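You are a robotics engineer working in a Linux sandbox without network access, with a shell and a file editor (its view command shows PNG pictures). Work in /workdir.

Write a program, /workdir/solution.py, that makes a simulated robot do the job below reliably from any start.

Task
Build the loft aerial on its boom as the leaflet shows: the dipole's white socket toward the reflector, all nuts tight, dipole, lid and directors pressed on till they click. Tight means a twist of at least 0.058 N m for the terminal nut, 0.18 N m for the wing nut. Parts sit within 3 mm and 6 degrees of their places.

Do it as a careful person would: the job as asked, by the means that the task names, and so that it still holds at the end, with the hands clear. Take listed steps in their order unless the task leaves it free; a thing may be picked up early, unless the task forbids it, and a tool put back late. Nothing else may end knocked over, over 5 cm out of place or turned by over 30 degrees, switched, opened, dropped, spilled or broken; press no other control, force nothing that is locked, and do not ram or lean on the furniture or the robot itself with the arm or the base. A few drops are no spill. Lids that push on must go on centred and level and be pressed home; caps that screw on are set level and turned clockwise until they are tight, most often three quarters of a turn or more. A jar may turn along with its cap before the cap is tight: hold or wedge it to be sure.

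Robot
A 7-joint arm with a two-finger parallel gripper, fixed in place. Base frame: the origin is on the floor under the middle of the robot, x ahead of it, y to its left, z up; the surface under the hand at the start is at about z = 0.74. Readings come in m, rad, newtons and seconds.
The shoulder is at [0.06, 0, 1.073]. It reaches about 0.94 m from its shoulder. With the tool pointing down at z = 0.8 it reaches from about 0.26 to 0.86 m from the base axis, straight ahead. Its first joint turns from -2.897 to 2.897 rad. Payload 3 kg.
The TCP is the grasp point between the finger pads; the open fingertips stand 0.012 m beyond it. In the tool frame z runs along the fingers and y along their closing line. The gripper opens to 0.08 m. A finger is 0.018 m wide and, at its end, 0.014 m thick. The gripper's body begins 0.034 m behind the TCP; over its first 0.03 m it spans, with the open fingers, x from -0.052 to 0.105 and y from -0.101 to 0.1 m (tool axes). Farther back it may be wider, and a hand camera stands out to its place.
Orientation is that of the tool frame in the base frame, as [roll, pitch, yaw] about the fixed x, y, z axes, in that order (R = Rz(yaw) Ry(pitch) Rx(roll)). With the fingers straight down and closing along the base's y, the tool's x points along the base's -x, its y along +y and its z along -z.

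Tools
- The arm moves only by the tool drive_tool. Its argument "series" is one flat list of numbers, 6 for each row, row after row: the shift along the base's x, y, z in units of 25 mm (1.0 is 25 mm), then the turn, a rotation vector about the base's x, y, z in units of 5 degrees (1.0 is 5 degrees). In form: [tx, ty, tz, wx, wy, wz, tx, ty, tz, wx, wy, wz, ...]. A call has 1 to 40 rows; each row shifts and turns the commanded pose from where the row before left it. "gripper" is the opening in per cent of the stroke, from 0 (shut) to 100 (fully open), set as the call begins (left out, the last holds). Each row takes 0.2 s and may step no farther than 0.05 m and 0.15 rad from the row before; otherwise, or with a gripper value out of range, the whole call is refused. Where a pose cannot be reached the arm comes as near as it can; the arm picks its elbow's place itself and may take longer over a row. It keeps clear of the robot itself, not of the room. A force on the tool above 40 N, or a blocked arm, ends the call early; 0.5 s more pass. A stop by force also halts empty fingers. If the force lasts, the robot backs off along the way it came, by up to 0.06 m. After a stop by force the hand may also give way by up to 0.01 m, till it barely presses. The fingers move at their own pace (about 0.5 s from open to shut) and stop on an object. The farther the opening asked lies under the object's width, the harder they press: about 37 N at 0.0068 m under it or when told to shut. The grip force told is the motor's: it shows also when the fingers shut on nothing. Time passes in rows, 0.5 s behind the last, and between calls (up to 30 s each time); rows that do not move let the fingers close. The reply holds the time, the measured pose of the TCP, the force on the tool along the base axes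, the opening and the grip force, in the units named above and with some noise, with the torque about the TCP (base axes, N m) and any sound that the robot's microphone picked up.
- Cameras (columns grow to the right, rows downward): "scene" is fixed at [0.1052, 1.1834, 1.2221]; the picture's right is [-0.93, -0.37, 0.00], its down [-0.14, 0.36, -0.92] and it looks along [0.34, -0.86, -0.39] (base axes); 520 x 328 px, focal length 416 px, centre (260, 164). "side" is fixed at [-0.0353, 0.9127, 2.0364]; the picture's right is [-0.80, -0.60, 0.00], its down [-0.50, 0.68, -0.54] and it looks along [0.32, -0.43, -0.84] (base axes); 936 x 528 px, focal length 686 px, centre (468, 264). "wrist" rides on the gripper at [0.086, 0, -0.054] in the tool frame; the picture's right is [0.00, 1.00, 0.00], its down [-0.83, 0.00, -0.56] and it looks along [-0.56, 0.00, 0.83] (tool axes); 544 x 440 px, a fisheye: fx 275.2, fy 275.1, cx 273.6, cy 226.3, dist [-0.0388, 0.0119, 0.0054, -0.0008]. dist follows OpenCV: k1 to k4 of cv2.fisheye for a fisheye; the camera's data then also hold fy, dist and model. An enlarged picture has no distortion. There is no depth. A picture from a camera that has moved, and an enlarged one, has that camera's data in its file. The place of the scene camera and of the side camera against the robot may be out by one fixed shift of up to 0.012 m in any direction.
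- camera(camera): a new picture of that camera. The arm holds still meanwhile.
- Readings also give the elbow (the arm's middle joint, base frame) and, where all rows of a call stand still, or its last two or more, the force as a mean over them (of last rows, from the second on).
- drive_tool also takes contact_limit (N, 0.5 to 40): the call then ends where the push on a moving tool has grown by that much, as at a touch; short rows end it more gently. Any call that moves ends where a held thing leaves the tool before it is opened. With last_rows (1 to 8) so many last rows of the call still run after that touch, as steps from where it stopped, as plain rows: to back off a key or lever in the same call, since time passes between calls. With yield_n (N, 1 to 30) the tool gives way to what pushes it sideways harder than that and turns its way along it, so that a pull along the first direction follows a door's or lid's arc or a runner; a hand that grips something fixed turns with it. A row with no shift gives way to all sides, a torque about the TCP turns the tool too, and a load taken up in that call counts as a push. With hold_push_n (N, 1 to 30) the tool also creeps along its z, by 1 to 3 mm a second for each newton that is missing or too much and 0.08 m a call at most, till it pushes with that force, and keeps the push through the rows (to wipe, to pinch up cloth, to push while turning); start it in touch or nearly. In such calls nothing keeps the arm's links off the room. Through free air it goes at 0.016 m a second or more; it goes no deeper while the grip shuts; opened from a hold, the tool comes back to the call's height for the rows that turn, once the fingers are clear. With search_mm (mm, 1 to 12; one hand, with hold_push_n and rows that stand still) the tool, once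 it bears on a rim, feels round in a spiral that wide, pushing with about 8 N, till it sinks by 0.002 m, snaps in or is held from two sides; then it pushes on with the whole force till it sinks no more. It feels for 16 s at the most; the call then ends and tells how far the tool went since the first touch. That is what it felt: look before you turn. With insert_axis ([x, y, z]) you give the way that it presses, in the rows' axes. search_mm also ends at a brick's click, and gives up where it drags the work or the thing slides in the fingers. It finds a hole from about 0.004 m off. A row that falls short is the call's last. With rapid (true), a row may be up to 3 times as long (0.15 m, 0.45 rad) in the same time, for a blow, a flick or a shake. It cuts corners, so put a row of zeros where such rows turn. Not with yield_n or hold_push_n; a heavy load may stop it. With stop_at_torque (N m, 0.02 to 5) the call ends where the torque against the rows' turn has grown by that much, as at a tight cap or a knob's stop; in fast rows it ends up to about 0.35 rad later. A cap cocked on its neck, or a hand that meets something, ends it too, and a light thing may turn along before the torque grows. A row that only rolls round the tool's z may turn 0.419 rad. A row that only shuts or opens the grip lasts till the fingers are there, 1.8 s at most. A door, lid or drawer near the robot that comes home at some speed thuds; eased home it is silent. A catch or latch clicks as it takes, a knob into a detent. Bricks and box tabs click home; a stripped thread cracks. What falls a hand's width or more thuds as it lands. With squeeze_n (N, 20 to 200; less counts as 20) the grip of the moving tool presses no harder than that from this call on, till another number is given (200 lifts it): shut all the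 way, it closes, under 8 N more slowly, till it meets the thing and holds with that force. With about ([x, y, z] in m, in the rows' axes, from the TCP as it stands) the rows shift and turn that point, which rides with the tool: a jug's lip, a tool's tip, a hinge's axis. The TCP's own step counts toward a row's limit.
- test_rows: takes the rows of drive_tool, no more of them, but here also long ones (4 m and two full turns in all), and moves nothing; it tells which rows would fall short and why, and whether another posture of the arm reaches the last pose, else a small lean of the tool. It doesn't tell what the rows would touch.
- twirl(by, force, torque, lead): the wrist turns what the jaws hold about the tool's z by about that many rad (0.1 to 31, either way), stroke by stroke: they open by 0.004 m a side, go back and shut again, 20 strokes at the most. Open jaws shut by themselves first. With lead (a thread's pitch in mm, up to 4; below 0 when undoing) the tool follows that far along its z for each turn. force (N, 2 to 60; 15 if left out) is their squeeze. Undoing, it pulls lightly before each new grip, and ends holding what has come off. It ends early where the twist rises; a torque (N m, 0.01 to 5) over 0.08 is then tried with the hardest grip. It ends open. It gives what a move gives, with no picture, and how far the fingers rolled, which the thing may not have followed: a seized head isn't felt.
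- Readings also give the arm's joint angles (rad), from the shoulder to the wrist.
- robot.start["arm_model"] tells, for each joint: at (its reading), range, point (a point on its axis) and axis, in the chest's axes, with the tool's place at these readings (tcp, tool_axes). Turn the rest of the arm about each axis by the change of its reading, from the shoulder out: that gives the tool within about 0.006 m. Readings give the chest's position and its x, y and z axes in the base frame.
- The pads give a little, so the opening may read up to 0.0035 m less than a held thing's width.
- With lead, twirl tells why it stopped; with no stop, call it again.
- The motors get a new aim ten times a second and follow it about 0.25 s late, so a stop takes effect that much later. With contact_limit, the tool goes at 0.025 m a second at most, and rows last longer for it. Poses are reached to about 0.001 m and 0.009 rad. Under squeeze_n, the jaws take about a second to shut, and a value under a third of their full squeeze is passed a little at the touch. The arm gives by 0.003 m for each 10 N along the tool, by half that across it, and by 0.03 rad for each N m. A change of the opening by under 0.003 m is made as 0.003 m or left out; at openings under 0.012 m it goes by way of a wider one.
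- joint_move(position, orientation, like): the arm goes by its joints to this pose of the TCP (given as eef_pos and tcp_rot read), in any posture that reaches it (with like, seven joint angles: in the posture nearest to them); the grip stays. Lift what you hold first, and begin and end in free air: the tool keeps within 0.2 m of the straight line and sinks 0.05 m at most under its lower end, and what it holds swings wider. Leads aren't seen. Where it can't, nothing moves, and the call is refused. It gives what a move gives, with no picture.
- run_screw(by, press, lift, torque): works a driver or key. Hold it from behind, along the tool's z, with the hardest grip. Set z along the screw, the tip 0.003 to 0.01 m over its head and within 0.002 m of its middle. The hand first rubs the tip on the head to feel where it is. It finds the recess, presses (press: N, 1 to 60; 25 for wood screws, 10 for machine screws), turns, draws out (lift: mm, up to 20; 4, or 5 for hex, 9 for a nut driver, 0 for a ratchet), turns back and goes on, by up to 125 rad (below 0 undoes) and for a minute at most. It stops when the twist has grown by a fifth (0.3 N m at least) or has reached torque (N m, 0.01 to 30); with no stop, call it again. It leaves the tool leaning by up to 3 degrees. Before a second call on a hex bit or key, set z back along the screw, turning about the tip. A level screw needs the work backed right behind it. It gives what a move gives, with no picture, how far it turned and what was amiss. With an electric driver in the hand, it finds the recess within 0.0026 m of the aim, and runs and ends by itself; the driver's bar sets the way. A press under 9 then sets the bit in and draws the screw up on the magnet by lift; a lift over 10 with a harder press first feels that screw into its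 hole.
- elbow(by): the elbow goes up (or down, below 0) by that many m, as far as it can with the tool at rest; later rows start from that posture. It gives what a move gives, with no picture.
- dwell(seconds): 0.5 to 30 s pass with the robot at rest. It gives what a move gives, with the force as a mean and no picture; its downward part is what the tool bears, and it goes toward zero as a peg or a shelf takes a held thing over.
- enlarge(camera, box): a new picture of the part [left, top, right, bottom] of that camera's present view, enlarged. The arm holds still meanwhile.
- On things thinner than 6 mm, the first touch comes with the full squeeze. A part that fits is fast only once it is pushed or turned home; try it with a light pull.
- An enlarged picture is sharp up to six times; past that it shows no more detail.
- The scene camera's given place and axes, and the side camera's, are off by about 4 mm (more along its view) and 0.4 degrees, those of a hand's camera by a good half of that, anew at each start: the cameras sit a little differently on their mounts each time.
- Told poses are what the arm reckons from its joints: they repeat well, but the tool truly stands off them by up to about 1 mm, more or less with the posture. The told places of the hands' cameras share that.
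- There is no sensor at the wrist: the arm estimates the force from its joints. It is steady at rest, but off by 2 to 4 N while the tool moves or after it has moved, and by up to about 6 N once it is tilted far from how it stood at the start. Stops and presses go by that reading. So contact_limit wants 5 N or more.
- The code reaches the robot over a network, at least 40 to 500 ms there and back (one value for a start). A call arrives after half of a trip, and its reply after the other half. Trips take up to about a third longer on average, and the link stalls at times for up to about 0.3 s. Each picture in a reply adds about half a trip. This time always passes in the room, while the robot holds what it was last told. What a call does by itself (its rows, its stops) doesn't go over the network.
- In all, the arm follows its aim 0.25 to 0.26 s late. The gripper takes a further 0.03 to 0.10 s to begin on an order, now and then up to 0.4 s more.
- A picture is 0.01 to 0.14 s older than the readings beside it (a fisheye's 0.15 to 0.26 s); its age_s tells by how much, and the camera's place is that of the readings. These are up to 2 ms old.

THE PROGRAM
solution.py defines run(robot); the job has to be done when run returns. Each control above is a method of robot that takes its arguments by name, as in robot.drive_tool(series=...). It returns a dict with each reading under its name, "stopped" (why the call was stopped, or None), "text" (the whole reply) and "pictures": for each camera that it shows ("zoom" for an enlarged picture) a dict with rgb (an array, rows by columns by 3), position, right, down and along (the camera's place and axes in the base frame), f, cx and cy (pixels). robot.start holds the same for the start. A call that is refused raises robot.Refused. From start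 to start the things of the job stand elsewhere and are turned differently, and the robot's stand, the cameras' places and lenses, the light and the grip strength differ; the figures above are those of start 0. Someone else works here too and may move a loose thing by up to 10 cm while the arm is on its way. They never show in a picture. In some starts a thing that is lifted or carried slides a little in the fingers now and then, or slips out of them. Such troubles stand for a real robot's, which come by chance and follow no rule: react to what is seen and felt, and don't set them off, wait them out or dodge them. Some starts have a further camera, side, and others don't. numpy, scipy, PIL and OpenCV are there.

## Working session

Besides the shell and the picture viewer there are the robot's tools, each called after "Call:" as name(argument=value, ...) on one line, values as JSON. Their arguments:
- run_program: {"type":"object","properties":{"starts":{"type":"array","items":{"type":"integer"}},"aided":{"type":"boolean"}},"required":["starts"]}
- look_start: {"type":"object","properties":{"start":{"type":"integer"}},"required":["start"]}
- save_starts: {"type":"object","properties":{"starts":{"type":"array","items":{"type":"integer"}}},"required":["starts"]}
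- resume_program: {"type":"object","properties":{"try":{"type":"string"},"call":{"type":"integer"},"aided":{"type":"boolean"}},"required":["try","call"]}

Start 0 reads:
time: 0.0
eef_pos: [0.4232, -0.1562, 1.0274]
tcp_rot: [-3.141, 0.0, -3.141]
contact_force: [0.0, 0.0, 0.0]
wrist_torque: [0.0, 0.0, 0.0]
gripper_width: 0.08
grip_force: 0.0
joint angles: [-0.129, -0.426, -0.272, 2.615, -0.138, 0.942, -0.298]
elbow: [-0.001, -0.014, 1.3939]
chest position: [-0.0001, -0.0001, 1.073]
chest axes: [[1.0, 0.0, 0.0], [0.0, 1.0, 0.0], [0.0, 0.0, 1.0]]
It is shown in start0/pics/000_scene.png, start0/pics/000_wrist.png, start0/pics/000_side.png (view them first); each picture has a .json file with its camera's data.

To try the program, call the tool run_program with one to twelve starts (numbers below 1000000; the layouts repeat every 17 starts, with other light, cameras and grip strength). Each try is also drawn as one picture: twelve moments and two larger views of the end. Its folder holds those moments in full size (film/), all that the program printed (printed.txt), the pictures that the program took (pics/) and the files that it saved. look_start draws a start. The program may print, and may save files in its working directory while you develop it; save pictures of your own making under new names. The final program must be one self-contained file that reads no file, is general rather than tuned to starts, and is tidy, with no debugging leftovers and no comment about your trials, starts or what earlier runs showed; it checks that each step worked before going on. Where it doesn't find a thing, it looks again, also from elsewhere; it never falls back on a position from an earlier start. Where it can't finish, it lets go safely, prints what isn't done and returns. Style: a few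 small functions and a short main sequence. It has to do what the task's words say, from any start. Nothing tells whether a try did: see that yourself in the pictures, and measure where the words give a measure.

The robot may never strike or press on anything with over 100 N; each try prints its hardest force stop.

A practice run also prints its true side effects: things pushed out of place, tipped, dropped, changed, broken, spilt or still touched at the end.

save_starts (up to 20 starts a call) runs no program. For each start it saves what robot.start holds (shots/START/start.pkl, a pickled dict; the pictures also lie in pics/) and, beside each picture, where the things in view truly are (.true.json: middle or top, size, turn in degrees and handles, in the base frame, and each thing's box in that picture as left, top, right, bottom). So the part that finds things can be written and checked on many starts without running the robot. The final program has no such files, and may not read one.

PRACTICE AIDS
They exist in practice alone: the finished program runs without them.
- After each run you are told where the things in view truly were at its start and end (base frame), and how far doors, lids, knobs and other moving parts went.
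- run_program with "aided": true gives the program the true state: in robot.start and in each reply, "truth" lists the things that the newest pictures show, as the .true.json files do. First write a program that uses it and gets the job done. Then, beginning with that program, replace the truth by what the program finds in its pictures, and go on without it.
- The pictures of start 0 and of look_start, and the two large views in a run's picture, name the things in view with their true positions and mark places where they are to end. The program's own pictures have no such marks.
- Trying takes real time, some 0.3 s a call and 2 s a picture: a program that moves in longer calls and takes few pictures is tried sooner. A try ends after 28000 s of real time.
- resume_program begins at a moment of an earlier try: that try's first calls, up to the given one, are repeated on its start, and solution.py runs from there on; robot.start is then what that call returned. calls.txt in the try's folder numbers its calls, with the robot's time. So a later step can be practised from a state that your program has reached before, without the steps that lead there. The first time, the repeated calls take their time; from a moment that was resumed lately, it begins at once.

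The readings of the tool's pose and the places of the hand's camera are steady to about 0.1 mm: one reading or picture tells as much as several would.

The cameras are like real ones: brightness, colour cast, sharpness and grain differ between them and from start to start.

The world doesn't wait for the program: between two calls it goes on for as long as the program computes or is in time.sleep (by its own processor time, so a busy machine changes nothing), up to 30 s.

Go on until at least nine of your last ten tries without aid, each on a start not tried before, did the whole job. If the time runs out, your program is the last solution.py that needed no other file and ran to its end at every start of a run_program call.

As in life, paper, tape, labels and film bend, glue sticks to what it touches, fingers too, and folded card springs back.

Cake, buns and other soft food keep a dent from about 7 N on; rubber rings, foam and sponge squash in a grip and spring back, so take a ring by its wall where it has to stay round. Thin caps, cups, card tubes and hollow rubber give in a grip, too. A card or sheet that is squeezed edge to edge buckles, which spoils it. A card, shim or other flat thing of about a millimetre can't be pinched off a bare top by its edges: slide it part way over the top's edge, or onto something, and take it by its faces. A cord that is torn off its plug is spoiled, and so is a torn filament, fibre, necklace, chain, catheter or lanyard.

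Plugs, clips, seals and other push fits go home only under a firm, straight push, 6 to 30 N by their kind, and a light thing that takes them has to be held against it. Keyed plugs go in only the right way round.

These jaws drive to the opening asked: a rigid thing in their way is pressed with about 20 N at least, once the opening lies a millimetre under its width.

```bash
cd /workdir; ls -laR . | head -50; cat start0/pics/*.json; python3 -c "import cv2, scipy, numpy; print(cv2.__version__, scipy.__version__, numpy.__version__)"; nproc; free -g
```

```text
.:
total 16
drwxr-xr-x  4 agent agent 4096 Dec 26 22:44 .
drwxr-xr-x 22 root  root  4096 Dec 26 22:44 ..
drwxr-xr-x  2 agent agent 4096 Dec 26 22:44 pics
drwxr-xr-x  3 agent agent 4096 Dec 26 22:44 start0

./pics:
total 8
drwxr-xr-x 2 agent agent 4096 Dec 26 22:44 .
drwxr-xr-x 4 agent agent 4096 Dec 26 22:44 ..

./start0:
total 12
drwxr-xr-x 3 agent agent 4096 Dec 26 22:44 .
drwxr-xr-x 4 agent agent 4096 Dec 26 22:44 ..
drwxr-xr-x 2 agent agent 4096 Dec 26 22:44 pics

./start0/pics:
total 1380
drwxr-xr-x 2 agent agent   4096 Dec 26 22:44 .
drwxr-xr-x 3 agent agent   4096 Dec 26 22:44 ..
-rw-r--r-- 1 agent agent    198 Jan  1  1970 000_scene.json
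-rw-r--r-- 1 agent agent 264232 Jan  1  1970 000_scene.png
-rw-r--r-- 1 agent agent    200 Jan  1  1970 000_side.json
-rw-r--r-- 1 agent agent 773209 Jan  1  1970 000_side.png
-rw-r--r-- 1 agent agent    274 Jan  1  1970 000_wrist.json
-rw-r--r-- 1 agent agent 350577 Jan  1  1970 000_wrist.png
{"position": [0.1052, 1.1834, 1.2221], "right": [-0.929, -0.3702, 0.0], "down": [-0.1437, 0.3607, -0.9215], "along": [0.3411, -0.8561, -0.3883], "f": 416.4, "cx": 260.0, "cy": 164.0, "age_s": 0.015}{"position": [-0.0353, 0.9127, 2.0364], "right": [-0.8021, -0.5972, 0.0], "down": [-0.5031, 0.6757, -0.5387], "along": [0.3217, -0.4321, -0.8425], "f": 686.3, "cx": 468.0, "cy": 264.0, "age_s": 0.026}{"position": [0.337, -0.1556, 1.0821], "right": [0.0008, 1.0, -0.0006], "down": [0.8269, -0.0004, 0.5624], "along": [0.5624, -0.0009, -0.8269], "f": 275.2, "cx": 273.6, "cy": 226.3, "fy": 275.1, "dist": [-0.0388, 0.0119, 0.0054, -0.0008], "model": "fisheye", "age_s": 0.257}4.12.0 1.16.1 2.3.5
2
               total        used        free      shared  buff/cache   available
Mem:               3           0           3           0           0           3
Swap:              0           0           0
```

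View /workdir/start0/pics/000_scene.png

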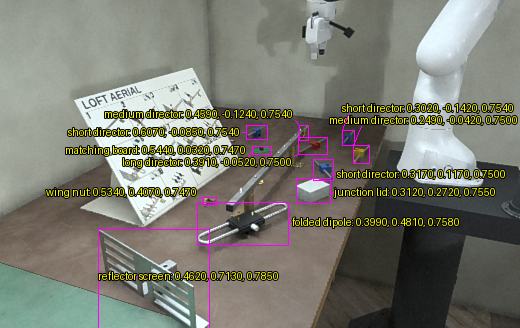

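View /workdir/start0/pics/000_wrist.png

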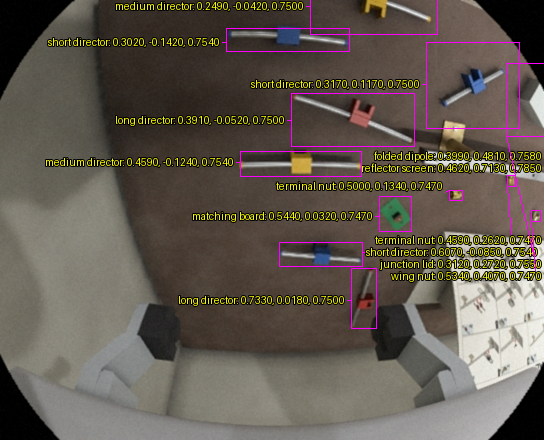

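View /workdir/start0/pics/000_side.png

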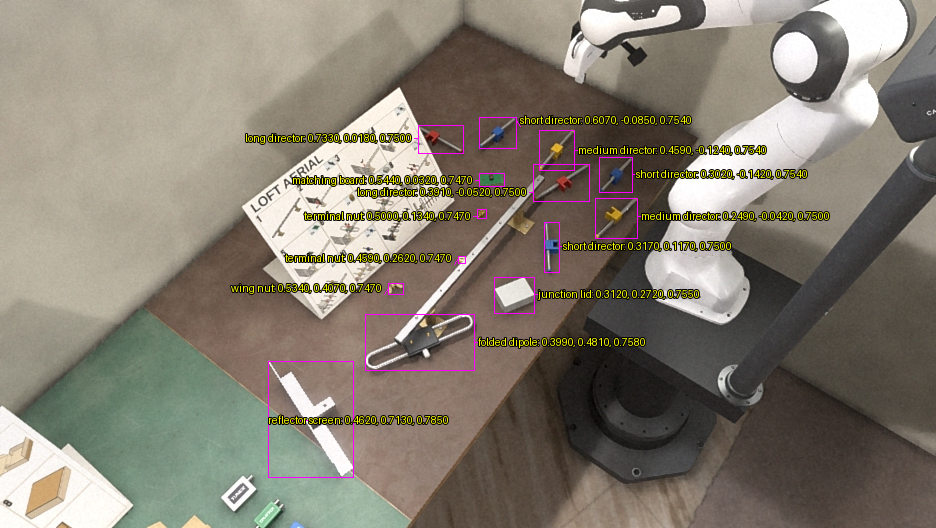

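Call:
save_starts(starts=[0,1,2,3,4,5,6,7,8,9,10,11,12,13,14,15,16])

```text
shots/0: start.pkl, pics/000_scene.true.json, pics/000_wrist.true.json, pics/000_side.true.json
shots/1: start.pkl, pics/000_scene.true.json, pics/000_wrist.true.json, pics/000_side.true.json
shots/2: start.pkl, pics/000_scene.true.json, pics/000_wrist.true.json, pics/000_side.true.json
shots/3: start.pkl, pics/000_scene.true.json, pics/000_wrist.true.json, pics/000_side.true.json
shots/4: start.pkl, pics/000_scene.true.json, pics/000_wrist.true.json, pics/000_side.true.json
shots/5: start.pkl, pics/000_scene.true.json, pics/000_wrist.true.json, pics/000_side.true.json
shots/6: start.pkl, pics/000_scene.true.json, pics/000_wrist.true.json, pics/000_side.true.json
shots/7: start.pkl, pics/000_scene.true.json, pics/000_wrist.true.json, pics/000_side.true.json
shots/8: start.pkl, pics/000_scene.true.json, pics/000_wrist.true.json, pics/000_side.true.json
shots/9: start.pkl, pics/000_scene.true.json, pics/000_wrist.true.json, pics/000_side.true.json
shots/10: start.pkl, pics/000_scene.true.json, pics/000_wrist.true.json, pics/000_side.true.json
shots/11: start.pkl, pics/000_scene.true.json, pics/000_wrist.true.json, pics/000_side.true.json
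shots/12: start.pkl, pics/000_scene.true.json, pics/000_wrist.true.json, pics/000_side.true.json
shots/13: start.pkl, pics/000_scene.true.json, pics/000_wrist.true.json, pics/000_side.true.json
shots/14: start.pkl, pics/000_scene.true.json, pics/000_wrist.true.json, pics/000_side.true.json
shots/15: start.pkl, pics/000_scene.true.json, pics/000_wrist.true.json, pics/000_side.true.json
shots/16: start.pkl, pics/000_scene.true.json, pics/000_wrist.true.json, pics/000_side.true.json
```

```bash
cd /workdir; ls shots/0/pics; cat shots/0/pics/000_side.true.json; echo; python3 -c "
import pickle
d=pickle.load(open('shots/0/start.pkl','rb'))
for k,v in d.items():
    if k=='pictures':
        for c,p in v.items(): print(c,{a:(b if a!='rgb' else b.shape) for a,b in p.items()})
    else: print(k,repr(v))
"
```

```text
000_scene.json
000_scene.png
000_scene.true.json
000_side.json
000_side.png
000_side.true.json
000_wrist.json
000_wrist.png
000_wrist.true.json
{"time_s": 0.0, "things": [{"name": "matching board", "centre": [0.544, 0.032, 0.747], "size": [0.032, 0.056, 0.014], "yaw": -45.0, "tilt": 0, "foot_top_z": [0.74, 0.754], "box": [479, 173, 504, 186]}, {"name": "reflector screen", "centre": [0.462, 0.713, 0.785], "size": [0.062, 0.24, 0.09], "yaw": -107.0, "tilt": 0, "foot_top_z": [0.74, 0.83], "box": [268, 361, 353, 477]}, {"name": "long director", "centre": [0.391, -0.052, 0.75], "size": [0.02, 0.17, 0.029], "yaw": -16.0, "tilt": 90, "foot_top_z": [0.74, 0.76], "box": [533, 164, 589, 201]}, {"name": "long director", "centre": [0.733, 0.018, 0.75], "size": [0.02, 0.17, 0.029], "yaw": -90.0, "tilt": 90, "foot_top_z": [0.74, 0.76], "box": [418, 125, 463, 153]}, {"name": "medium director", "centre": [0.249, -0.042, 0.75], "size": [0.02, 0.15, 0.029], "yaw": 173.0, "tilt": 90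, "foot_top_z": [0.74, 0.76], "box": [595, 198, 637, 238]}, {"name": "medium director", "centre": [0.459, -0.124, 0.754], "size": [0.02, 0.15, 0.029], "yaw": 1.0, "tilt": 0, "foot_top_z": [0.74, 0.769], "box": [539, 130, 574, 170]}, {"name": "short director", "centre": [0.302, -0.142, 0.754], "size": [0.02, 0.13, 0.029], "yaw": -3.0, "tilt": 0, "foot_top_z": [0.74, 0.769], "box": [599, 157, 632, 192]}, {"name": "short director", "centre": [0.607, -0.085, 0.754], "size": [0.02, 0.13, 0.029], "yaw": -7.0, "tilt": 0, "foot_top_z": [0.74, 0.769], "box": [479, 117, 516, 148]}, {"name": "short director", "centre": [0.317, 0.117, 0.75], "size": [0.02, 0.13, 0.029], "yaw": 36.0, "tilt": 90, "foot_top_z": [0.74, 0.76], "box": [544, 222, 559, 272]}, {"name": "folded dipole", "centre": [0.399, 0.481, 0.758], "size": [0.062, 0.244, 0.036], "yaw": -28.0, "tilt": 0, "foot_top_z": [0.74, 0.775], "box": [365, 314, 474, 370]}, {"name": "terminal nut", "centre": [0.5, 0.134, 0.747], "size": [0.014, 0.013, 0.018], "yaw": 5.0, "tilt": 90, "foot_top_z": [0.74, 0.753], "box": [477, 209, 486, 218]}, {"name": "terminal nut", "centre": [0.459, 0.262, 0.747], "size": [0.014, 0.013, 0.018], "yaw": 123.0, "tilt": 90, "foot_top_z": [0.74, 0.753], "box": [458, 256, 465, 263]}, {"name": "junction lid", "centre": [0.312, 0.272, 0.755], "size": [0.048, 0.07, 0.03], "yaw": -29.0, "tilt": 0, "foot_top_z": [0.74, 0.77], "box": [494, 277, 534, 313]}, {"name": "wing nut", "centre": [0.534, 0.407, 0.747], "size": [0.034, 0.014, 0.018], "yaw": -113.0, "tilt": 90, "foot_top_z": [0.74, 0.754], "box": [388, 283, 403, 294]}]}
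stopped None
text 'time: 0.0\neef_pos: [0.4232, -0.1562, 1.0274]\ntcp_rot: [-3.141, 0.0, -3.141]\ncontact_force: [0.0, 0.0, 0.0]\nwrist_torque: [0.0, 0.0, 0.0]\ngripper_width: 0.08\ngrip_force: 0.0\njoint angles: [-0.129, -0.426, -0.272, 2.615, -0.138, 0.942, -0.298]\nelbow: [-0.001, -0.014, 1.3939]\nchest position: [-0.0001, -0.0001, 1.073]\nchest axes: [[1.0, 0.0, 0.0], [0.0, 1.0, 0.0], [0.0, 0.0, 1.0]]'
time 0.0
eef_pos [0.4232, -0.1562, 1.0274]
tcp_rot [-3.141, 0.0, -3.141]
contact_force [0.0, 0.0, 0.0]
wrist_torque [0.0, 0.0, 0.0]
gripper_width 0.08
grip_force 0.0
joint angles [-0.129, -0.426, -0.272, 2.615, -0.138, 0.942, -0.298]
elbow [-0.001, -0.014, 1.3939]
chest position [-0.0001, -0.0001, 1.073]
chest axes [[1.0, 0.0, 0.0], [0.0, 1.0, 0.0], [0.0, 0.0, 1.0]]
scene {'position': array([0.1052, 1.1834, 1.2221]), 'right': array([-0.929 , -0.3702,  0.    ]), 'down': array([-0.1437,  0.3607, -0.9215]), 'along': array([ 0.3411, -0.8561, -0.3883]), 'f': 416.4, 'cx': 260.0, 'cy': 164.0, 'age_s': 0.015, 'rgb': (328, 520, 3)}
wrist {'position': array([ 0.337 , -0.1556,  1.0821]), 'right': array([ 8.e-04,  1.e+00, -6.e-04]), 'down': array([ 8.269e-01, -4.000e-04,  5.624e-01]), 'along': array([ 0.5624, -0.0009, -0.8269]), 'f': 275.2, 'cx': 273.6, 'cy': 226.3, 'fy': 275.1, 'dist': array([-0.0388,  0.0119,  0.0054, -0.0008]), 'model': 'fisheye', 'age_s': 0.257, 'rgb': (440, 544, 3)}
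side {'position': array([-0.0353,  0.9127,  2.0364]), 'right': array([-0.8021, -0.5972,  0.    ]), 'down': array([-0.5031,  0.6757, -0.5387]), 'along': array([ 0.3217, -0.4321, -0.8425]), 'f': 686.3, 'cx': 468.0, 'cy': 264.0, 'age_s': 0.026, 'rgb': (528, 936, 3)}
arm_model {'at': [-0.13003, -0.42603, -0.27227, 2.6152, -0.13753, 0.94248, -0.29775], 'range': [[-2.86234, 2.86234], [-1.72788, 1.72788], [-2.86234, 2.86234], [0.10472, 3.03687], [-2.86234, 2.86234], [-0.57596, 3.12414], [-3.64774, 2.07694]], 'point': [[0.06, 0.0, 0.0], [0.06, 0.0, 0.0], [-0.0695, 0.0169, 0.2877], [-0.0006, -0.0144, 0.3206], [0.3391, -0.1305, 0.1612], [0.3391, -0.1305, 0.1612], [0.4233, -0.1563, 0.0543]], 'axis': [[0.0, 0.0, 1.0], [0.1296, 0.9916, 0.0], [-0.4098, 0.0536, 0.9106], [0.3676, 0.9233, 0.1111], [0.7738, -0.2373, -0.5873], [0.2933, 0.956, 0.0001], [0.0006, 0.0, -1.0]], 'slides': [False, False, False, False, False, False, False], 'tcp': [0.4233, -0.1563, -0.0457], 'tool_axes': [[-1.0, 0.0, -0.0006], [0.0, 1.0, 0.0], [0.0006, 0.0, -1.0]]}
```

```bash
cd /workdir; mkdir -p tmp; python3 -c "
import cv2, numpy as np
ims=[cv2.imread(f'shots/{i}/pics/000_side.png') for i in range(17)]
print([i.shape for i in ims])
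for k in range(0,17,6):
    a=[cv2.resize(i,(936,528)) for i in ims[k:k+6]]
    while len(a)<6: a.append(a[0]*0)
    cv2.imwrite(f'tmp/side{k}.png',np.vstack([np.hstack(a[j:j+2]) for j in (0,2,4)]))
"
```

```text
[(528, 936, 3), (528, 936, 3), (528, 936, 3), (528, 936, 3), (528, 936, 3), (528, 936, 3), (528, 936, 3), (528, 936, 3), (528, 936, 3), (528, 936, 3), (528, 936, 3), (528, 936, 3), (528, 936, 3), (528, 936, 3), (528, 936, 3), (528, 936, 3), (528, 936, 3)]
```

View /workdir/tmp/side0.png

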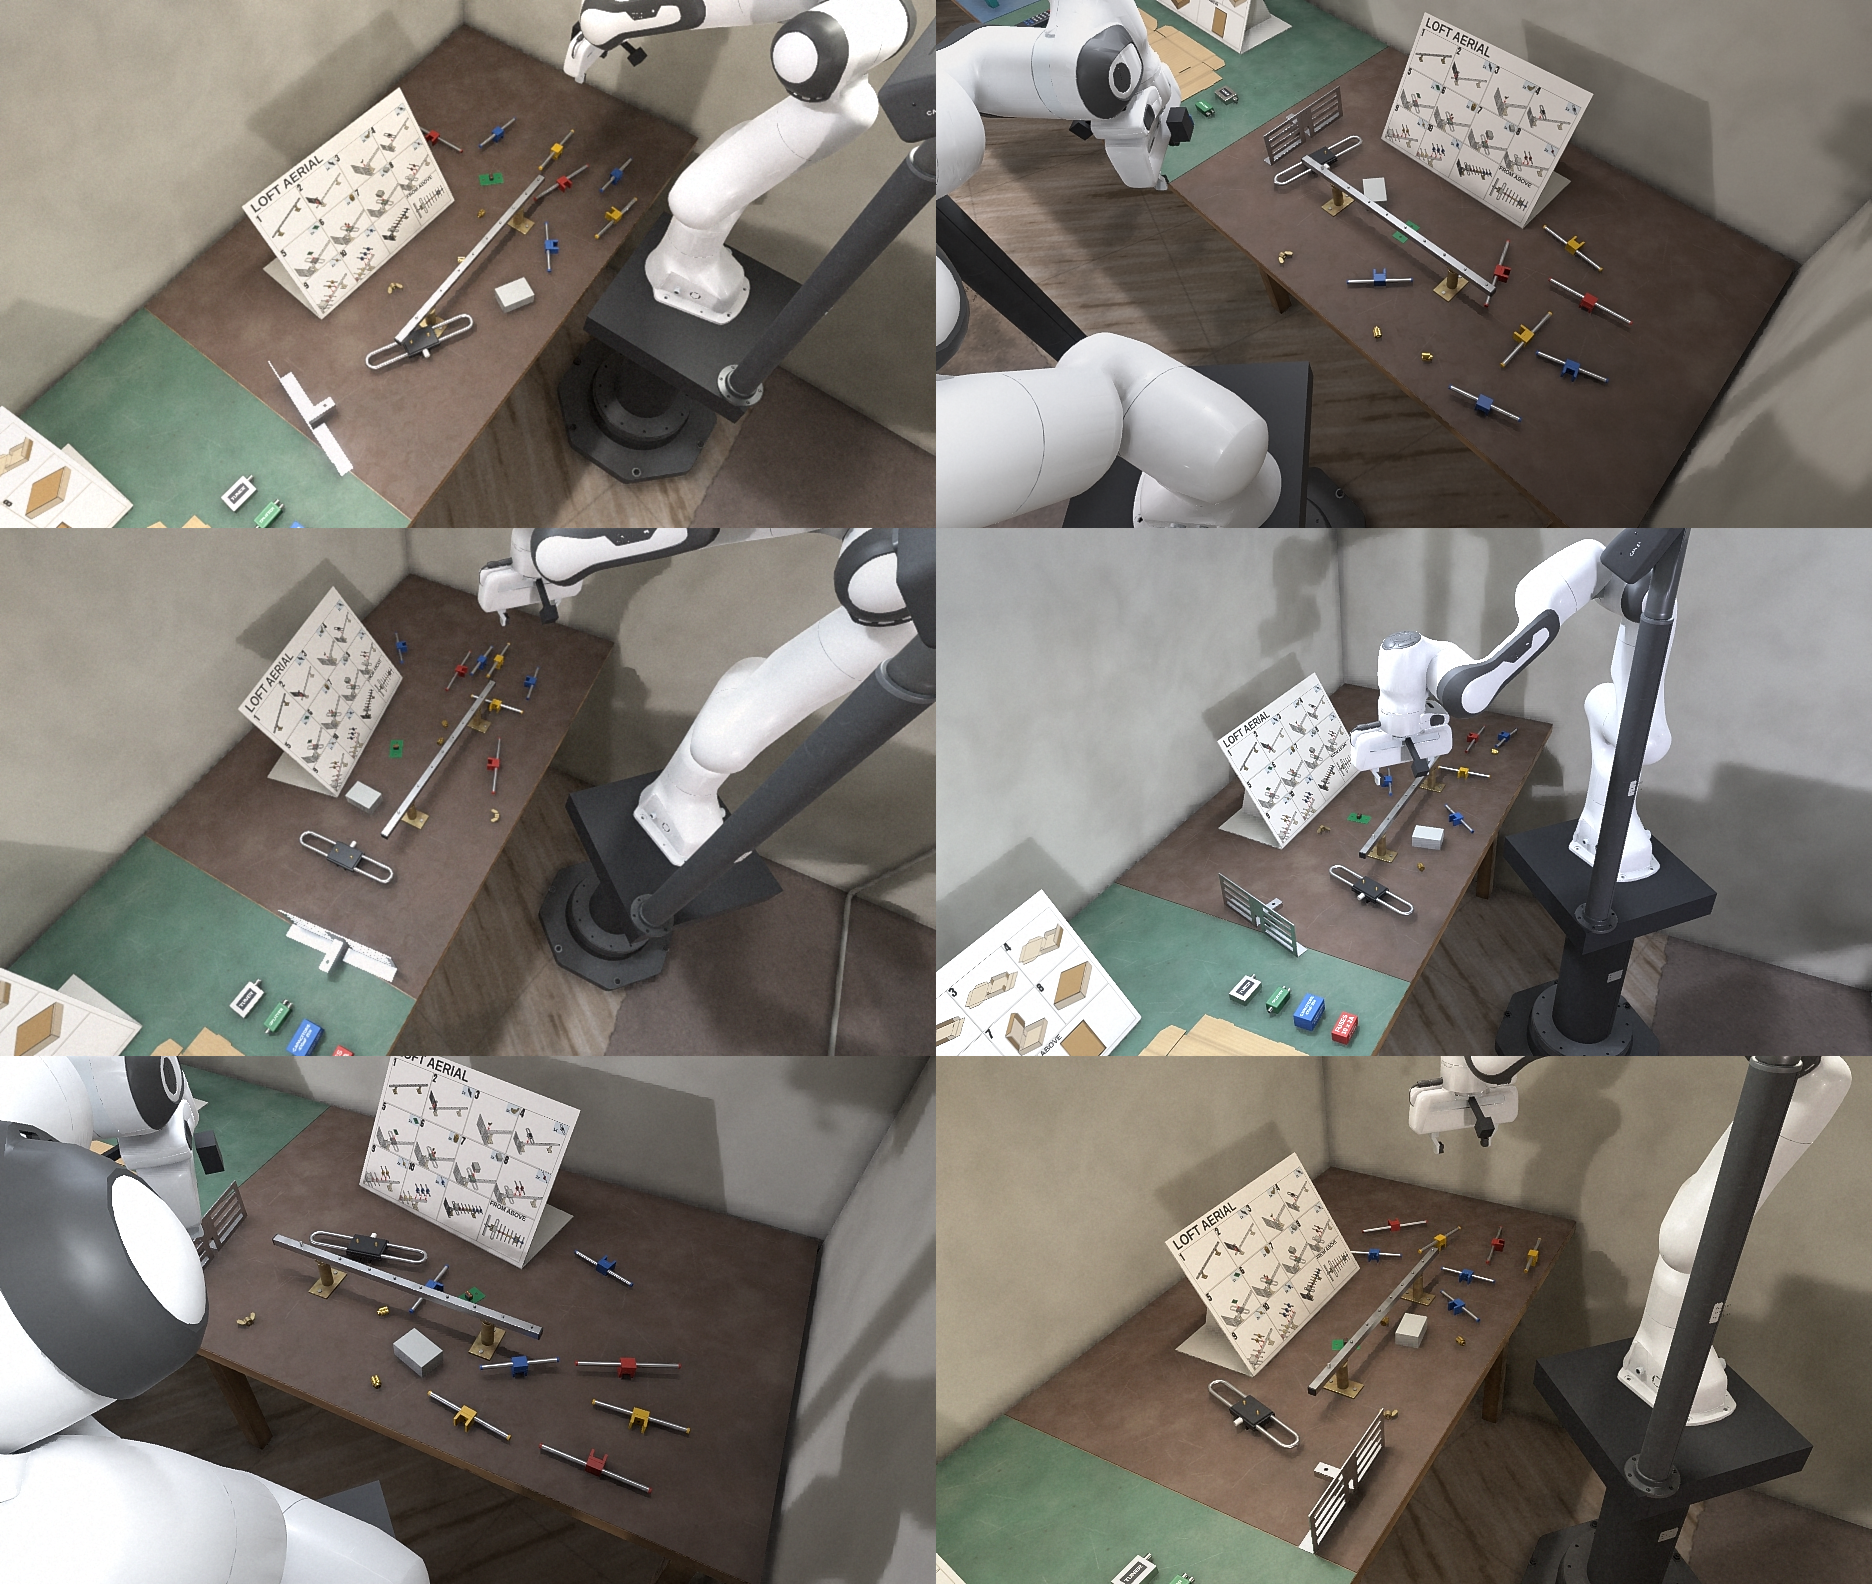

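View /workdir/tmp/side6.png

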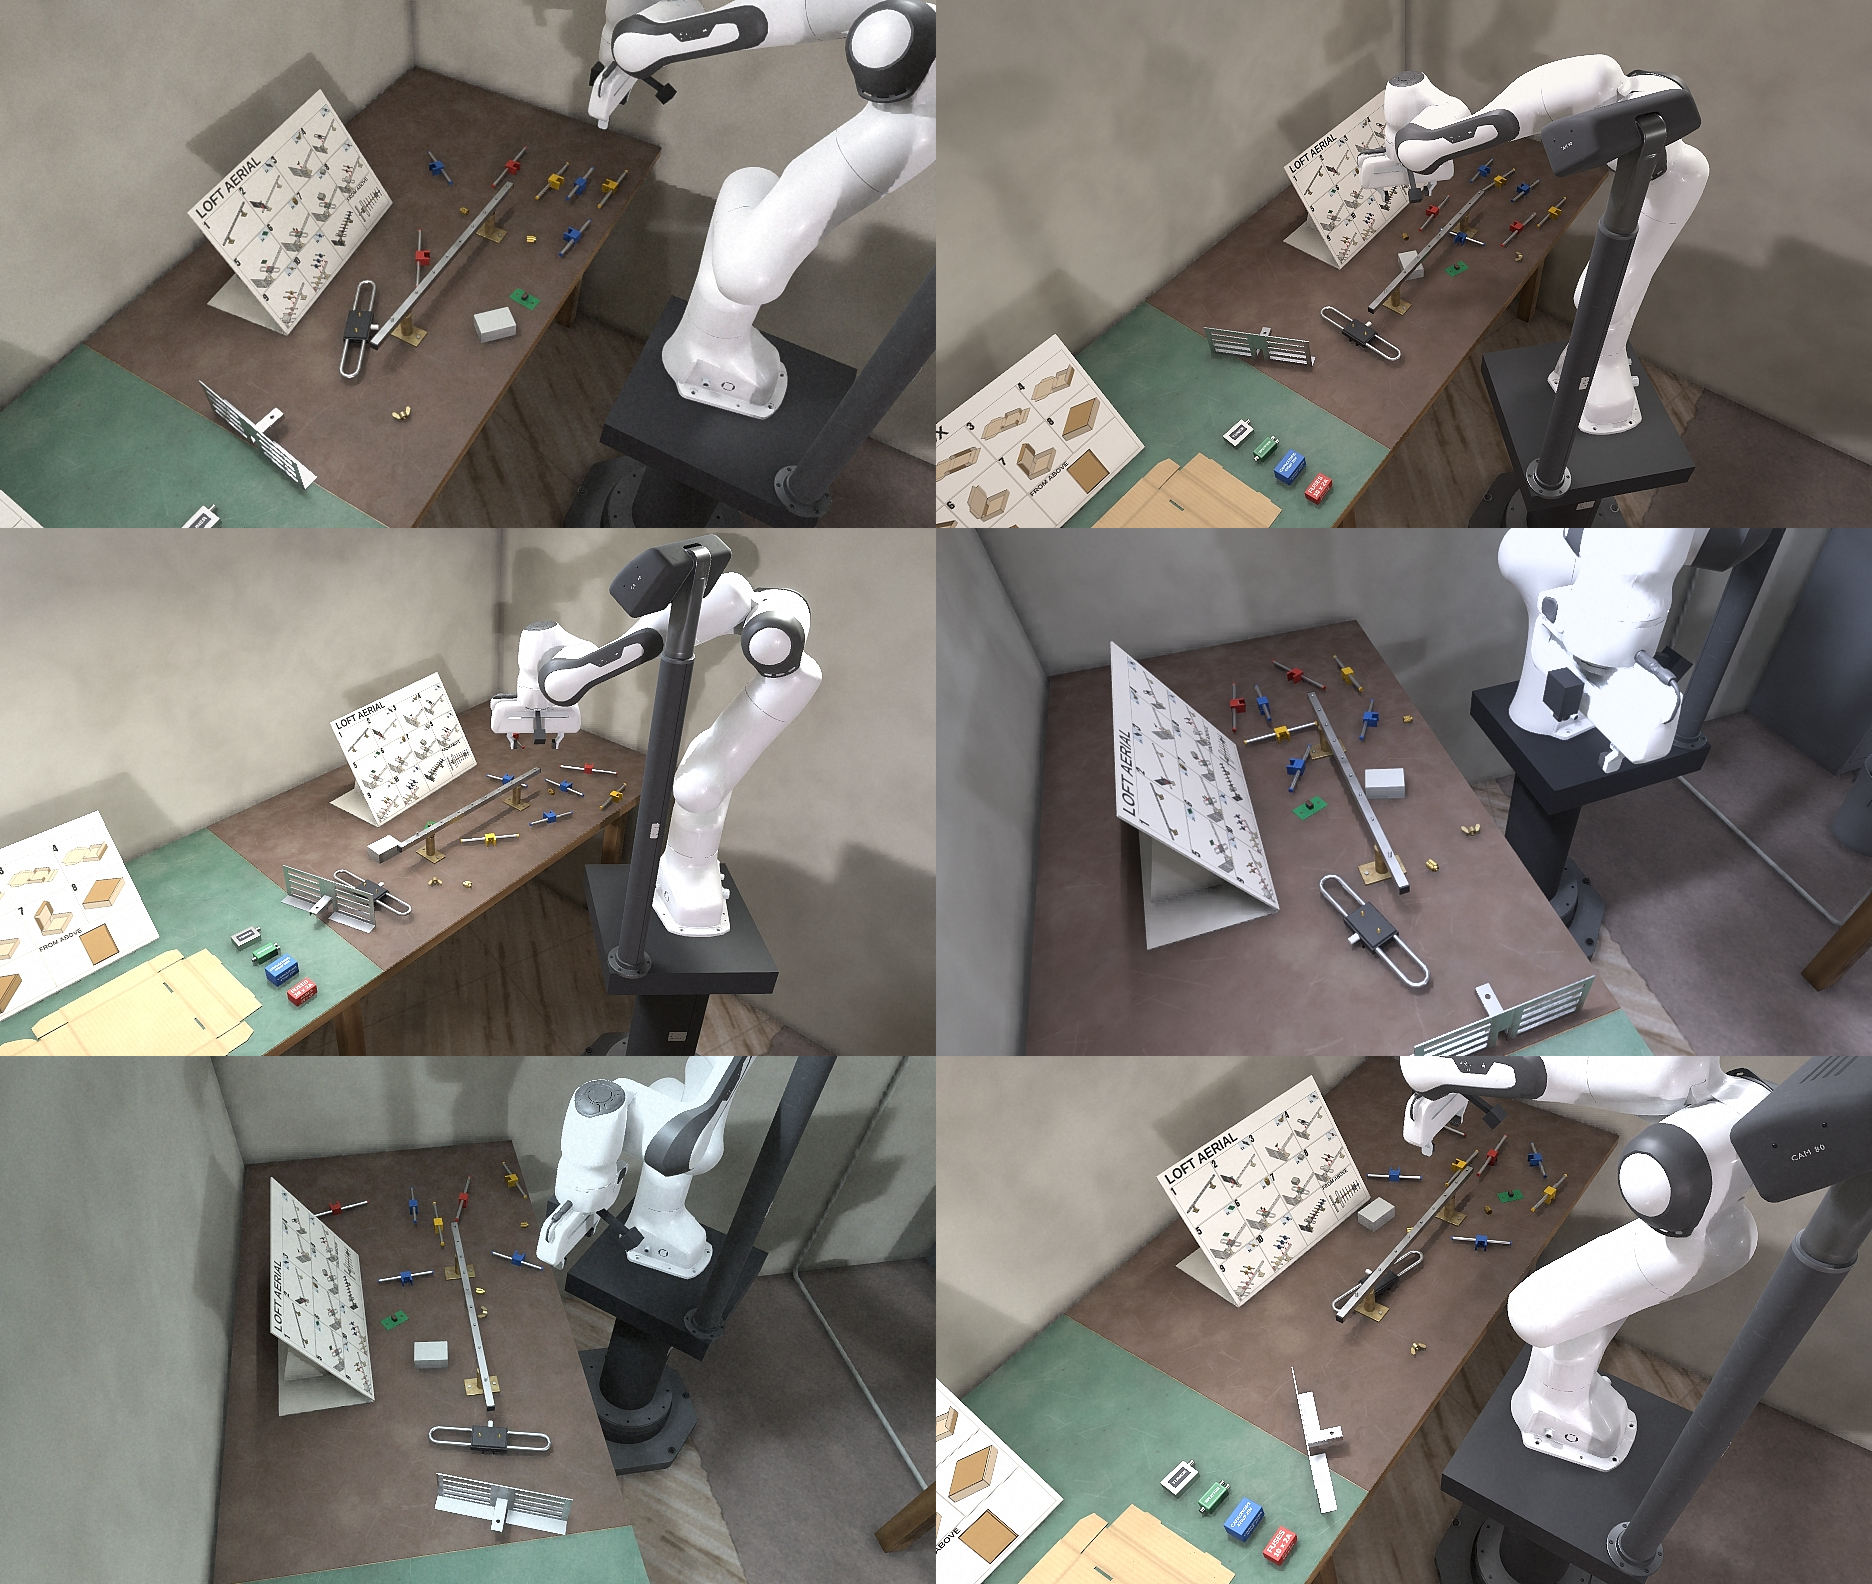

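```bash
cd /workdir; python3 -c "
import json,pickle
from collections import defaultdict
D=defaultdict(list)
for i in range(17):
    d=pickle.load(open(f'shots/{i}/start.pkl','rb'))
    print(i,d['eef_pos'],d['tcp_rot'],d['chest position'],list(d['pictures']), d['pictures']['wrist']['f'])
    seen={}
    for c in ('side','scene','wrist'):
        for t in json.load(open(f'shots/{i}/pics/000_{c}.true.json'))['things']:
            seen[(t['name'],tuple(t['centre']))]=t
    for t in seen.values(): D[t['name']].append((i,t))
for n,l in D.items():
    print(n,l[0][1]['size'], set(k for _,t in l for k in t))
    print('  '+'; '.join(f\"{i}:{t['centre'][0]:.2f},{t['centre'][1]:.2f},{t['centre'][2]:.3f} y{t['yaw']:.0f} t{t['tilt']}\" for i,t in l))
"
```

```text
0 [0.4232, -0.1562, 1.0274] [-3.141, 0.0, -3.141] [-0.0001, -0.0001, 1.073] ['scene', 'wrist', 'side'] 275.2
1 [-0.0156, 0.4009, 1.0726] [-3.141, -0.002, -3.14] [-0.0, -0.0, 1.073] ['scene', 'wrist', 'side'] 275.2
2 [0.3956, 0.2806, 1.0989] [-3.141, 0.0, -3.141] [-0.0, 0.0001, 1.073] ['scene', 'wrist', 'side'] 275.2
3 [0.0542, 0.5351, 1.0668] [-3.141, 0.0, 3.14] [-0.0, -0.0001, 1.073] ['scene', 'wrist', 'side'] 275.2
4 [0.0279, 0.4726, 1.0956] [3.14, 0.0, 3.141] [0.0001, 0.0001, 1.0729] ['scene', 'wrist', 'side'] 275.2
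5 [0.379, 0.3029, 1.1184] [3.141, 0.0, 3.142] [-0.0001, 0.0001, 1.0729] ['scene', 'wrist', 'side'] 275.2
6 [0.3882, -0.2557, 1.0354] [-3.141, 0.0, 3.141] [-0.0, 0.0002, 1.0727] ['scene', 'wrist', 'side'] 275.2
7 [0.3923, 0.351, 1.0543] [-3.142, 0.0, -3.141] [-0.0001, -0.0002, 1.0728] ['scene', 'wrist', 'side'] 275.2
8 [0.2273, 0.3481, 1.047] [-3.141, 0.0, -3.14] [-0.0001, -0.0, 1.0729] ['scene', 'wrist', 'side'] 275.2
9 [0.3368, 0.4473, 1.0959] [-3.142, 0.0, -3.142] [0.0002, 0.0001, 1.0728] ['scene', 'wrist', 'side'] 275.2
10 [0.0355, 0.4846, 1.1234] [3.14, 0.002, -3.14] [0.0001, 0.0, 1.073] ['scene', 'wrist', 'side'] 275.2
11 [0.3949, -0.1597, 1.1163] [3.142, 0.0, -3.142] [-0.0001, -0.0, 1.073] ['scene', 'wrist', 'side'] 275.2
12 [0.3043, 0.4703, 1.091] [3.141, 0.0, -3.14] [0.0, -0.0, 1.073] ['scene', 'wrist', 'side'] 275.2
13 [0.5314, -0.0495, 1.0445] [3.142, 0.0, 3.142] [-0.0001, 0.0, 1.0732] ['scene', 'wrist', 'side'] 275.2
14 [0.2387, 0.4399, 1.0564] [3.141, 0.0, 3.141] [-0.0001, -0.0, 1.073] ['scene', 'wrist', 'side'] 275.2
15 [0.403, 0.2702, 1.0756] [-3.141, 0.0, 3.142] [0.0002, 0.0001, 1.073] ['scene', 'wrist', 'side'] 275.2
16 [0.2891, 0.3988, 1.1028] [-3.141, 0.0, 3.141] [0.0, 0.0, 1.073] ['scene', 'wrist', 'side'] 275.2
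matching board [0.032, 0.056, 0.014] {'tilt', 'size', 'name', 'centre', 'box', 'foot_top_z', 'yaw'}
  0:0.54,0.03,0.747 y-45 t0; 1:0.35,0.51,0.747 y-43 t0; 2:0.42,0.59,0.747 y-107 t0; 3:0.37,0.53,0.747 y139 t0; 4:0.41,0.51,0.747 y-69 t0; 5:0.33,0.56,0.747 y-15 t0; 6:0.41,0.03,0.747 y-98 t0; 7:0.44,0.21,0.747 y-156 t0; 8:0.32,0.60,0.747 y74 t0; 9:0.59,0.09,0.747 y-68 t0; 10:0.40,0.57,0.747 y-17 t0; 11:0.38,-0.48,0.747 y139 t0; 12:0.46,0.37,0.747 y-83 t0; 13:0.64,0.14,0.747 y-116 t0; 14:0.24,0.31,0.747 y111 t0; 15:0.66,0.25,0.747 y-177 t0; 16:0.47,0.36,0.747 y56 t0
reflector screen [0.062, 0.24, 0.09] {'tilt', 'size', 'name', 'centre', 'box', 'foot_top_z', 'yaw'}
  0:0.46,0.71,0.785 y-107 t0; 1:0.11,0.83,0.785 y136 t0; 2:-0.07,0.81,0.785 y142 t0; 3:0.08,0.83,0.785 y-63 t0; 4:-0.04,0.80,0.785 y144 t0; 5:-0.03,0.67,0.785 y47 t0; 6:0.65,0.53,0.785 y-98 t0; 7:0.27,0.71,0.785 y-21 t0; 8:-0.02,0.83,0.785 y154 t0; 9:0.47,0.56,0.785 y-90 t0; 10:-0.06,0.82,0.785 y115 t0; 11:0.36,0.28,0.785 y-134 t0; 12:0.13,0.76,0.785 y149 t0; 13:0.72,0.63,0.785 y112 t0; 14:0.10,0.82,0.785 y140 t0; 15:0.50,0.71,0.785 y-79 t0; 16:0.45,0.73,0.785 y94 t0
long director [0.02, 0.17, 0.029] {'tilt', 'size', 'name', 'centre', 'box', 'foot_top_z', 'yaw'}
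  0:0.39,-0.05,0.750 y-16 t90; 0:0.73,0.02,0.750 y-90 t90; 1:0.54,0.39,0.750 y156 t90; 1:0.69,0.31,0.754 y51 t0; 2:0.29,0.37,0.750 y-114 t90; 2:0.63,0.35,0.750 y51 t90; 3:0.62,0.08,0.750 y-135 t90; 3:0.72,0.41,0.750 y-5 t90; 4:0.60,0.27,0.754 y69 t0; 4:0.47,0.13,0.750 y-135 t90; 5:0.57,0.12,0.750 y55 t90; 5:0.75,0.32,0.750 y178 t90; 6:0.65,0.05,0.750 y31 t90; 6:0.63,-0.32,0.750 y1 t90; 7:0.56,0.01,0.750 y-140 t90; 7:0.66,0.22,0.750 y-131 t90; 8:0.61,0.14,0.750 y165 t90; 8:0.82,0.35,0.750 y115 t90; 9:0.52,-0.32,0.750 y-151 t90; 9:0.66,-0.25,0.750 y-9 t90; 10:0.51,0.17,0.754 y25 t0; 10:0.75,0.38,0.750 y149 t90; 11:0.48,-0.57,0.754 y4 t0; 11:0.66,-0.62,0.750 y-93 t90; 12:0.56,-0.09,0.750 y-136 t90; 12:0.79,0.23,0.750 y-13 t90; 13:0.66,0.01,0.750 y34 t90; 13:0.89,-0.32,0.750 y162 t90; 14:0.54,0.19,0.750 y-170 t90; 14:0.74,0.39,0.750 y-82 t90; 15:0.54,-0.13,0.754 y-5 t0; 15:0.88,-0.11,0.750 y-159 t90; 16:0.40,-0.10,0.754 y-10 t0; 16:0.65,-0.08,0.750 y-80 t90
medium director [0.02, 0.15, 0.029] {'tilt', 'size', 'name', 'centre', 'box', 'foot_top_z', 'yaw'}
  0:0.25,-0.04,0.750 y173 t90; 0:0.46,-0.12,0.754 y1 t0; 1:0.56,0.24,0.750 y-46 t90; 1:0.70,0.45,0.750 y-142 t90; 2:0.48,0.30,0.750 y-40 t90; 2:0.63,0.24,0.754 y48 t0; 3:0.45,0.19,0.750 y-41 t90; 3:0.71,0.25,0.750 y-141 t90; 4:0.32,0.27,0.750 y37 t90; 4:0.57,0.17,0.750 y50 t90; 5:0.48,0.07,0.754 y51 t0; 5:0.62,0.25,0.754 y29 t0; 6:0.40,-0.37,0.750 y178 t90; 6:0.52,-0.32,0.750 y-3 t90; 7:0.59,-0.10,0.750 y41 t90; 7:0.76,0.00,0.750 y33 t90; 8:0.46,0.09,0.750 y54 t90; 8:0.26,0.45,0.750 y9 t90; 9:0.41,-0.27,0.754 y6 t0; 9:0.59,-0.12,0.750 y-86 t90; 10:0.45,0.03,0.750 y-123 t90; 10:0.50,0.28,0.754 y46 t0; 11:0.30,-0.52,0.754 y-5 t0; 11:0.53,-0.51,0.750 y180 t90; 12:0.59,0.10,0.750 y-135 t90; 12:0.66,0.12,0.754 y51 t0; 13:0.55,-0.26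,0.750 y-176 t90; 13:0.79,-0.31,0.750 y-157 t90; 14:0.48,0.09,0.750 y55 t90; 14:0.52,0.36,0.750 y40 t90; 15:0.41,-0.12,0.750 y11 t90; 15:0.75,-0.19,0.750 y-147 t90; 16:0.47,-0.18,0.750 y-175 t90; 16:0.49,0.05,0.750 y-174 t90
short director [0.02, 0.13, 0.029] {'tilt', 'size', 'name', 'centre', 'box', 'foot_top_z', 'yaw'}
  0:0.30,-0.14,0.754 y-3 t0; 0:0.61,-0.09,0.754 y-7 t0; 0:0.32,0.12,0.750 y36 t90; 1:0.47,0.11,0.754 y60 t0; 1:0.63,0.17,0.750 y62 t90; 1:0.29,0.39,0.750 y-90 t90; 2:0.53,0.18,0.750 y-124 t90; 2:0.65,0.29,0.754 y45 t0; 2:0.78,0.50,0.750 y86 t90; 3:0.26,0.30,0.750 y-83 t90; 3:0.49,0.41,0.750 y-108 t90; 3:0.60,-0.01,0.750 y-147 t90; 4:0.43,0.33,0.754 y77 t0; 4:0.68,0.49,0.750 y-153 t90; 4:0.35,0.54,0.750 y132 t90; 5:0.47,0.24,0.750 y-44 t90; 5:0.62,0.41,0.750 y-26 t90; 5:0.37,0.30,0.750 y-74 t90; 6:0.46,-0.33,0.754 y-2 t0; 6:0.78,-0.22,0.750 y-124 t90; 6:0.41,-0.17,0.750 y176 t90; 7:0.71,-0.05,0.750 y-144 t90; 7:0.81,0.03,0.750 y46 t90; 7:0.54,0.17,0.750 y-39 t90; 8:0.51,0.22,0.750 y139 t90; 8:0.55,0.38,0.750 y151 t90; 8:0.36,0.28,0.750 y-155 t90; 9:0.59,-0.01,0.750 y150 t90; 9:0.61,-0.22,0.754 y1 t0; 9:0.41,-0.10,0.750 y-29 t90; 10:0.45,0.46,0.750 y-40 t90; 10:0.59,0.27,0.754 y43 t0; 10:0.28,0.25,0.750 y102 t90; 11:0.39,-0.62,0.750 y-140 t90; 11:0.36,-0.30,0.750 y-66 t90; 11:0.65,-0.40,0.750 y118 t90; 12:0.59,0.32,0.750 y-82 t90; 12:0.71,0.14,0.750 y-140 t90; 12:0.50,0.08,0.754 y36 t0; 13:0.60,-0.19,0.754 y0 t0; 13:0.78,0.12,0.750 y-158 t90; 13:0.72,-0.12,0.750 y-106 t90; 14:0.38,0.29,0.750 y-145 t90; 14:0.63,0.24,0.750 y-130 t90; 14:0.63,0.43,0.750 y-50 t90; 15:0.48,-0.09,0.750 y175 t90; 15:0.73,-0.02,0.754 y-1 t0; 15:0.65,0.06,0.750 y127 t90; 16:0.35,0.29,0.750 y109 t90; 16:0.57,0.12,0.750 y-7 t90; 16:0.28,-0.13,0.750 y-96 t90
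folded dipole [0.062, 0.244, 0.036] {'tilt', 'size', 'name', 'centre', 'box', 'foot_top_z', 'yaw'}
  0:0.40,0.48,0.758 y-28 t0; 1:0.17,0.71,0.758 y126 t0; 2:0.15,0.76,0.758 y138 t0; 3:0.08,0.61,0.758 y-61 t0; 4:0.27,0.69,0.758 y-125 t0; 5:0.17,0.78,0.758 y-61 t0; 6:0.64,0.27,0.758 y27 t0; 7:0.27,0.48,0.758 y130 t0; 8:0.05,0.72,0.758 y141 t0; 9:0.58,0.38,0.758 y-161 t0; 10:0.05,0.69,0.758 y122 t0; 11:0.49,-0.09,0.758 y164 t0; 12:0.17,0.60,0.758 y-44 t0; 13:0.71,0.45,0.758 y81 t0; 14:0.39,0.60,0.758 y52 t0; 15:0.67,0.49,0.758 y147 t0; 16:0.47,0.59,0.758 y-85 t0
terminal nut [0.014, 0.013, 0.018] {'tilt', 'size', 'name', 'centre', 'box', 'foot_top_z', 'yaw'}
  0:0.50,0.13,0.747 y5 t90; 0:0.46,0.26,0.747 y123 t90; 1:0.38,0.21,0.747 y-96 t90; 1:0.29,0.27,0.747 y10 t90; 2:0.40,0.48,0.747 y-133 t90; 2:0.46,0.45,0.747 y93 t90; 3:0.13,0.46,0.747 y-92 t90; 3:0.53,0.05,0.747 y140 t90; 4:0.20,0.38,0.747 y-176 t90; 4:0.25,0.53,0.747 y94 t90; 5:0.26,0.34,0.747 y103 t90; 5:0.37,0.46,0.747 y-131 t90; 6:0.48,-0.12,0.747 y120 t90; 6:0.65,-0.13,0.747 y-93 t90; 7:0.82,0.16,0.747 y109 t90; 7:0.58,0.32,0.747 y-81 t90; 8:0.08,0.51,0.747 y-14 t90; 8:0.49,0.26,0.747 y113 t90; 9:0.44,0.30,0.747 y23 t90; 9:0.34,-0.08,0.747 y84 t90; 10:0.33,0.14,0.747 y129 t90; 10:0.29,0.39,0.747 y115 t90; 11:0.52,-0.26,0.747 y132 t90; 11:0.40,-0.41,0.747 y-128 t90; 12:0.47,0.04,0.747 y59 t90; 12:0.39,0.20,0.747 y-77 t90; 13:0.82,0.24,0.747 y-174 t90; 13:0.67,-0.23,0.747 y-171 t90; 14:0.31,0.36,0.747 y-59 t90; 14:0.37,0.23,0.747 y-41 t90; 15:0.49,0.04,0.747 y96 t90; 15:0.60,-0.11,0.747 y160 t90; 16:0.28,0.04,0.747 y-79 t90; 16:0.37,0.16,0.747 y170 t90
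junction lid [0.048, 0.07, 0.03] {'tilt', 'size', 'name', 'centre', 'box', 'foot_top_z', 'yaw'}
  0:0.31,0.27,0.755 y-29 t0; 1:0.29,0.61,0.755 y-176 t0; 2:0.28,0.70,0.755 y132 t0; 3:0.21,0.40,0.755 y146 t0; 4:0.28,0.41,0.755 y-154 t0; 5:0.32,0.42,0.755 y-125 t0; 6:0.43,0.13,0.755 y138 t0; 7:0.46,0.33,0.755 y-85 t0; 8:0.21,0.71,0.755 y43 t0; 9:0.45,0.10,0.755 y-108 t0; 10:0.27,0.60,0.755 y129 t0; 11:0.60,-0.26,0.755 y-10 t0; 12:0.18,0.34,0.755 y20 t0; 13:0.61,0.25,0.755 y147 t0; 14:0.19,0.44,0.755 y-132 t0; 15:0.53,0.18,0.755 y22 t0; 16:0.48,0.28,0.755 y-74 t0
wing nut [0.034, 0.014, 0.018] {'tilt', 'size', 'name', 'centre', 'box', 'foot_top_z', 'yaw'}
  0:0.53,0.41,0.747 y-113 t90; 1:0.10,0.45,0.747 y52 t90; 2:0.15,0.41,0.747 y161 t90; 3:0.35,0.63,0.747 y-87 t90; 4:0.02,0.59,0.747 y-161 t90; 5:0.11,0.54,0.747 y69 t90; 6:0.47,0.38,0.747 y58 t90; 7:0.45,0.04,0.747 y159 t90; 8:0.09,0.58,0.747 y-84 t90; 9:0.35,0.25,0.747 y-9 t90; 10:0.25,0.44,0.747 y111 t90; 11:0.34,0.01,0.747 y-111 t90; 12:0.32,0.39,0.747 y-31 t90; 13:0.54,0.28,0.747 y-10 t90; 14:0.30,0.47,0.747 y89 t90; 15:0.44,0.40,0.747 y-22 t90; 16:0.25,0.39,0.747 y32 t90
aerial leaflet [0.42, 0.193, 0.265] {'tilt', 'size', 'name', 'centre', 'box', 'foot_top_z', 'yaw'}
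  7:0.71,0.42,0.873 y-45 t0; 12:0.57,0.61,0.873 y-40 t0
```

```bash
cd /workdir; cat > solution.py <<'EOF'
import numpy as np, time
from scipy.spatial.transform import Rotation as Rot

def run(robot):
    st={'r':robot.start}
    def pose():
        r=st['r']; return np.array(r['eef_pos']), Rot.from_euler('xyz',r['tcp_rot'])
    def go(p,R):
        p0,R0=pose()
        d=np.array(p)-p0; w=(R*R0.inv()).as_rotvec()
        n=int(max(1,np.ceil(np.linalg.norm(d)/0.04),np.ceil(np.linalg.norm(w)/0.13)))
        row=list(d/n/0.025)+list(np.degrees(w)/n/5)
        st['r']=robot.drive_tool(series=row*n)
        print({k:v for k,v in st['r'].items() if k not in('pictures','text')}, list(st['r'].get('pictures',{})))
        print(st['r']['text'])
    def down(yaw,tilt=0):
        return Rot.from_euler('z',yaw,degrees=True)*Rot.from_euler('y',-tilt,degrees=True)*Rot.from_euler('y',180,degrees=True)
    print([m for m in dir(robot) if not m.startswith('_')])
    go([0.5,0.27,1.03],down(0,15))
    r=robot.camera(camera='wrist'); print(r['text'])
    for box in ([100,60,450,340],[100,60,280,200],[270,60,450,200],[100,190,280,340],[270,190,450,340]):
        r=robot.enlarge(camera='wrist',box=box); print(r['text']); print({k:(v if k!='rgb' else v.shape) for k,v in r['pictures']['zoom'].items()})
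    r=robot.enlarge(camera='side',box=[240,80,460,320]); print(r['text']); print({k:(v if k!='rgb' else v.shape) for k,v in r['pictures']['zoom'].items()})
EOF
```

```text
(no output)
```

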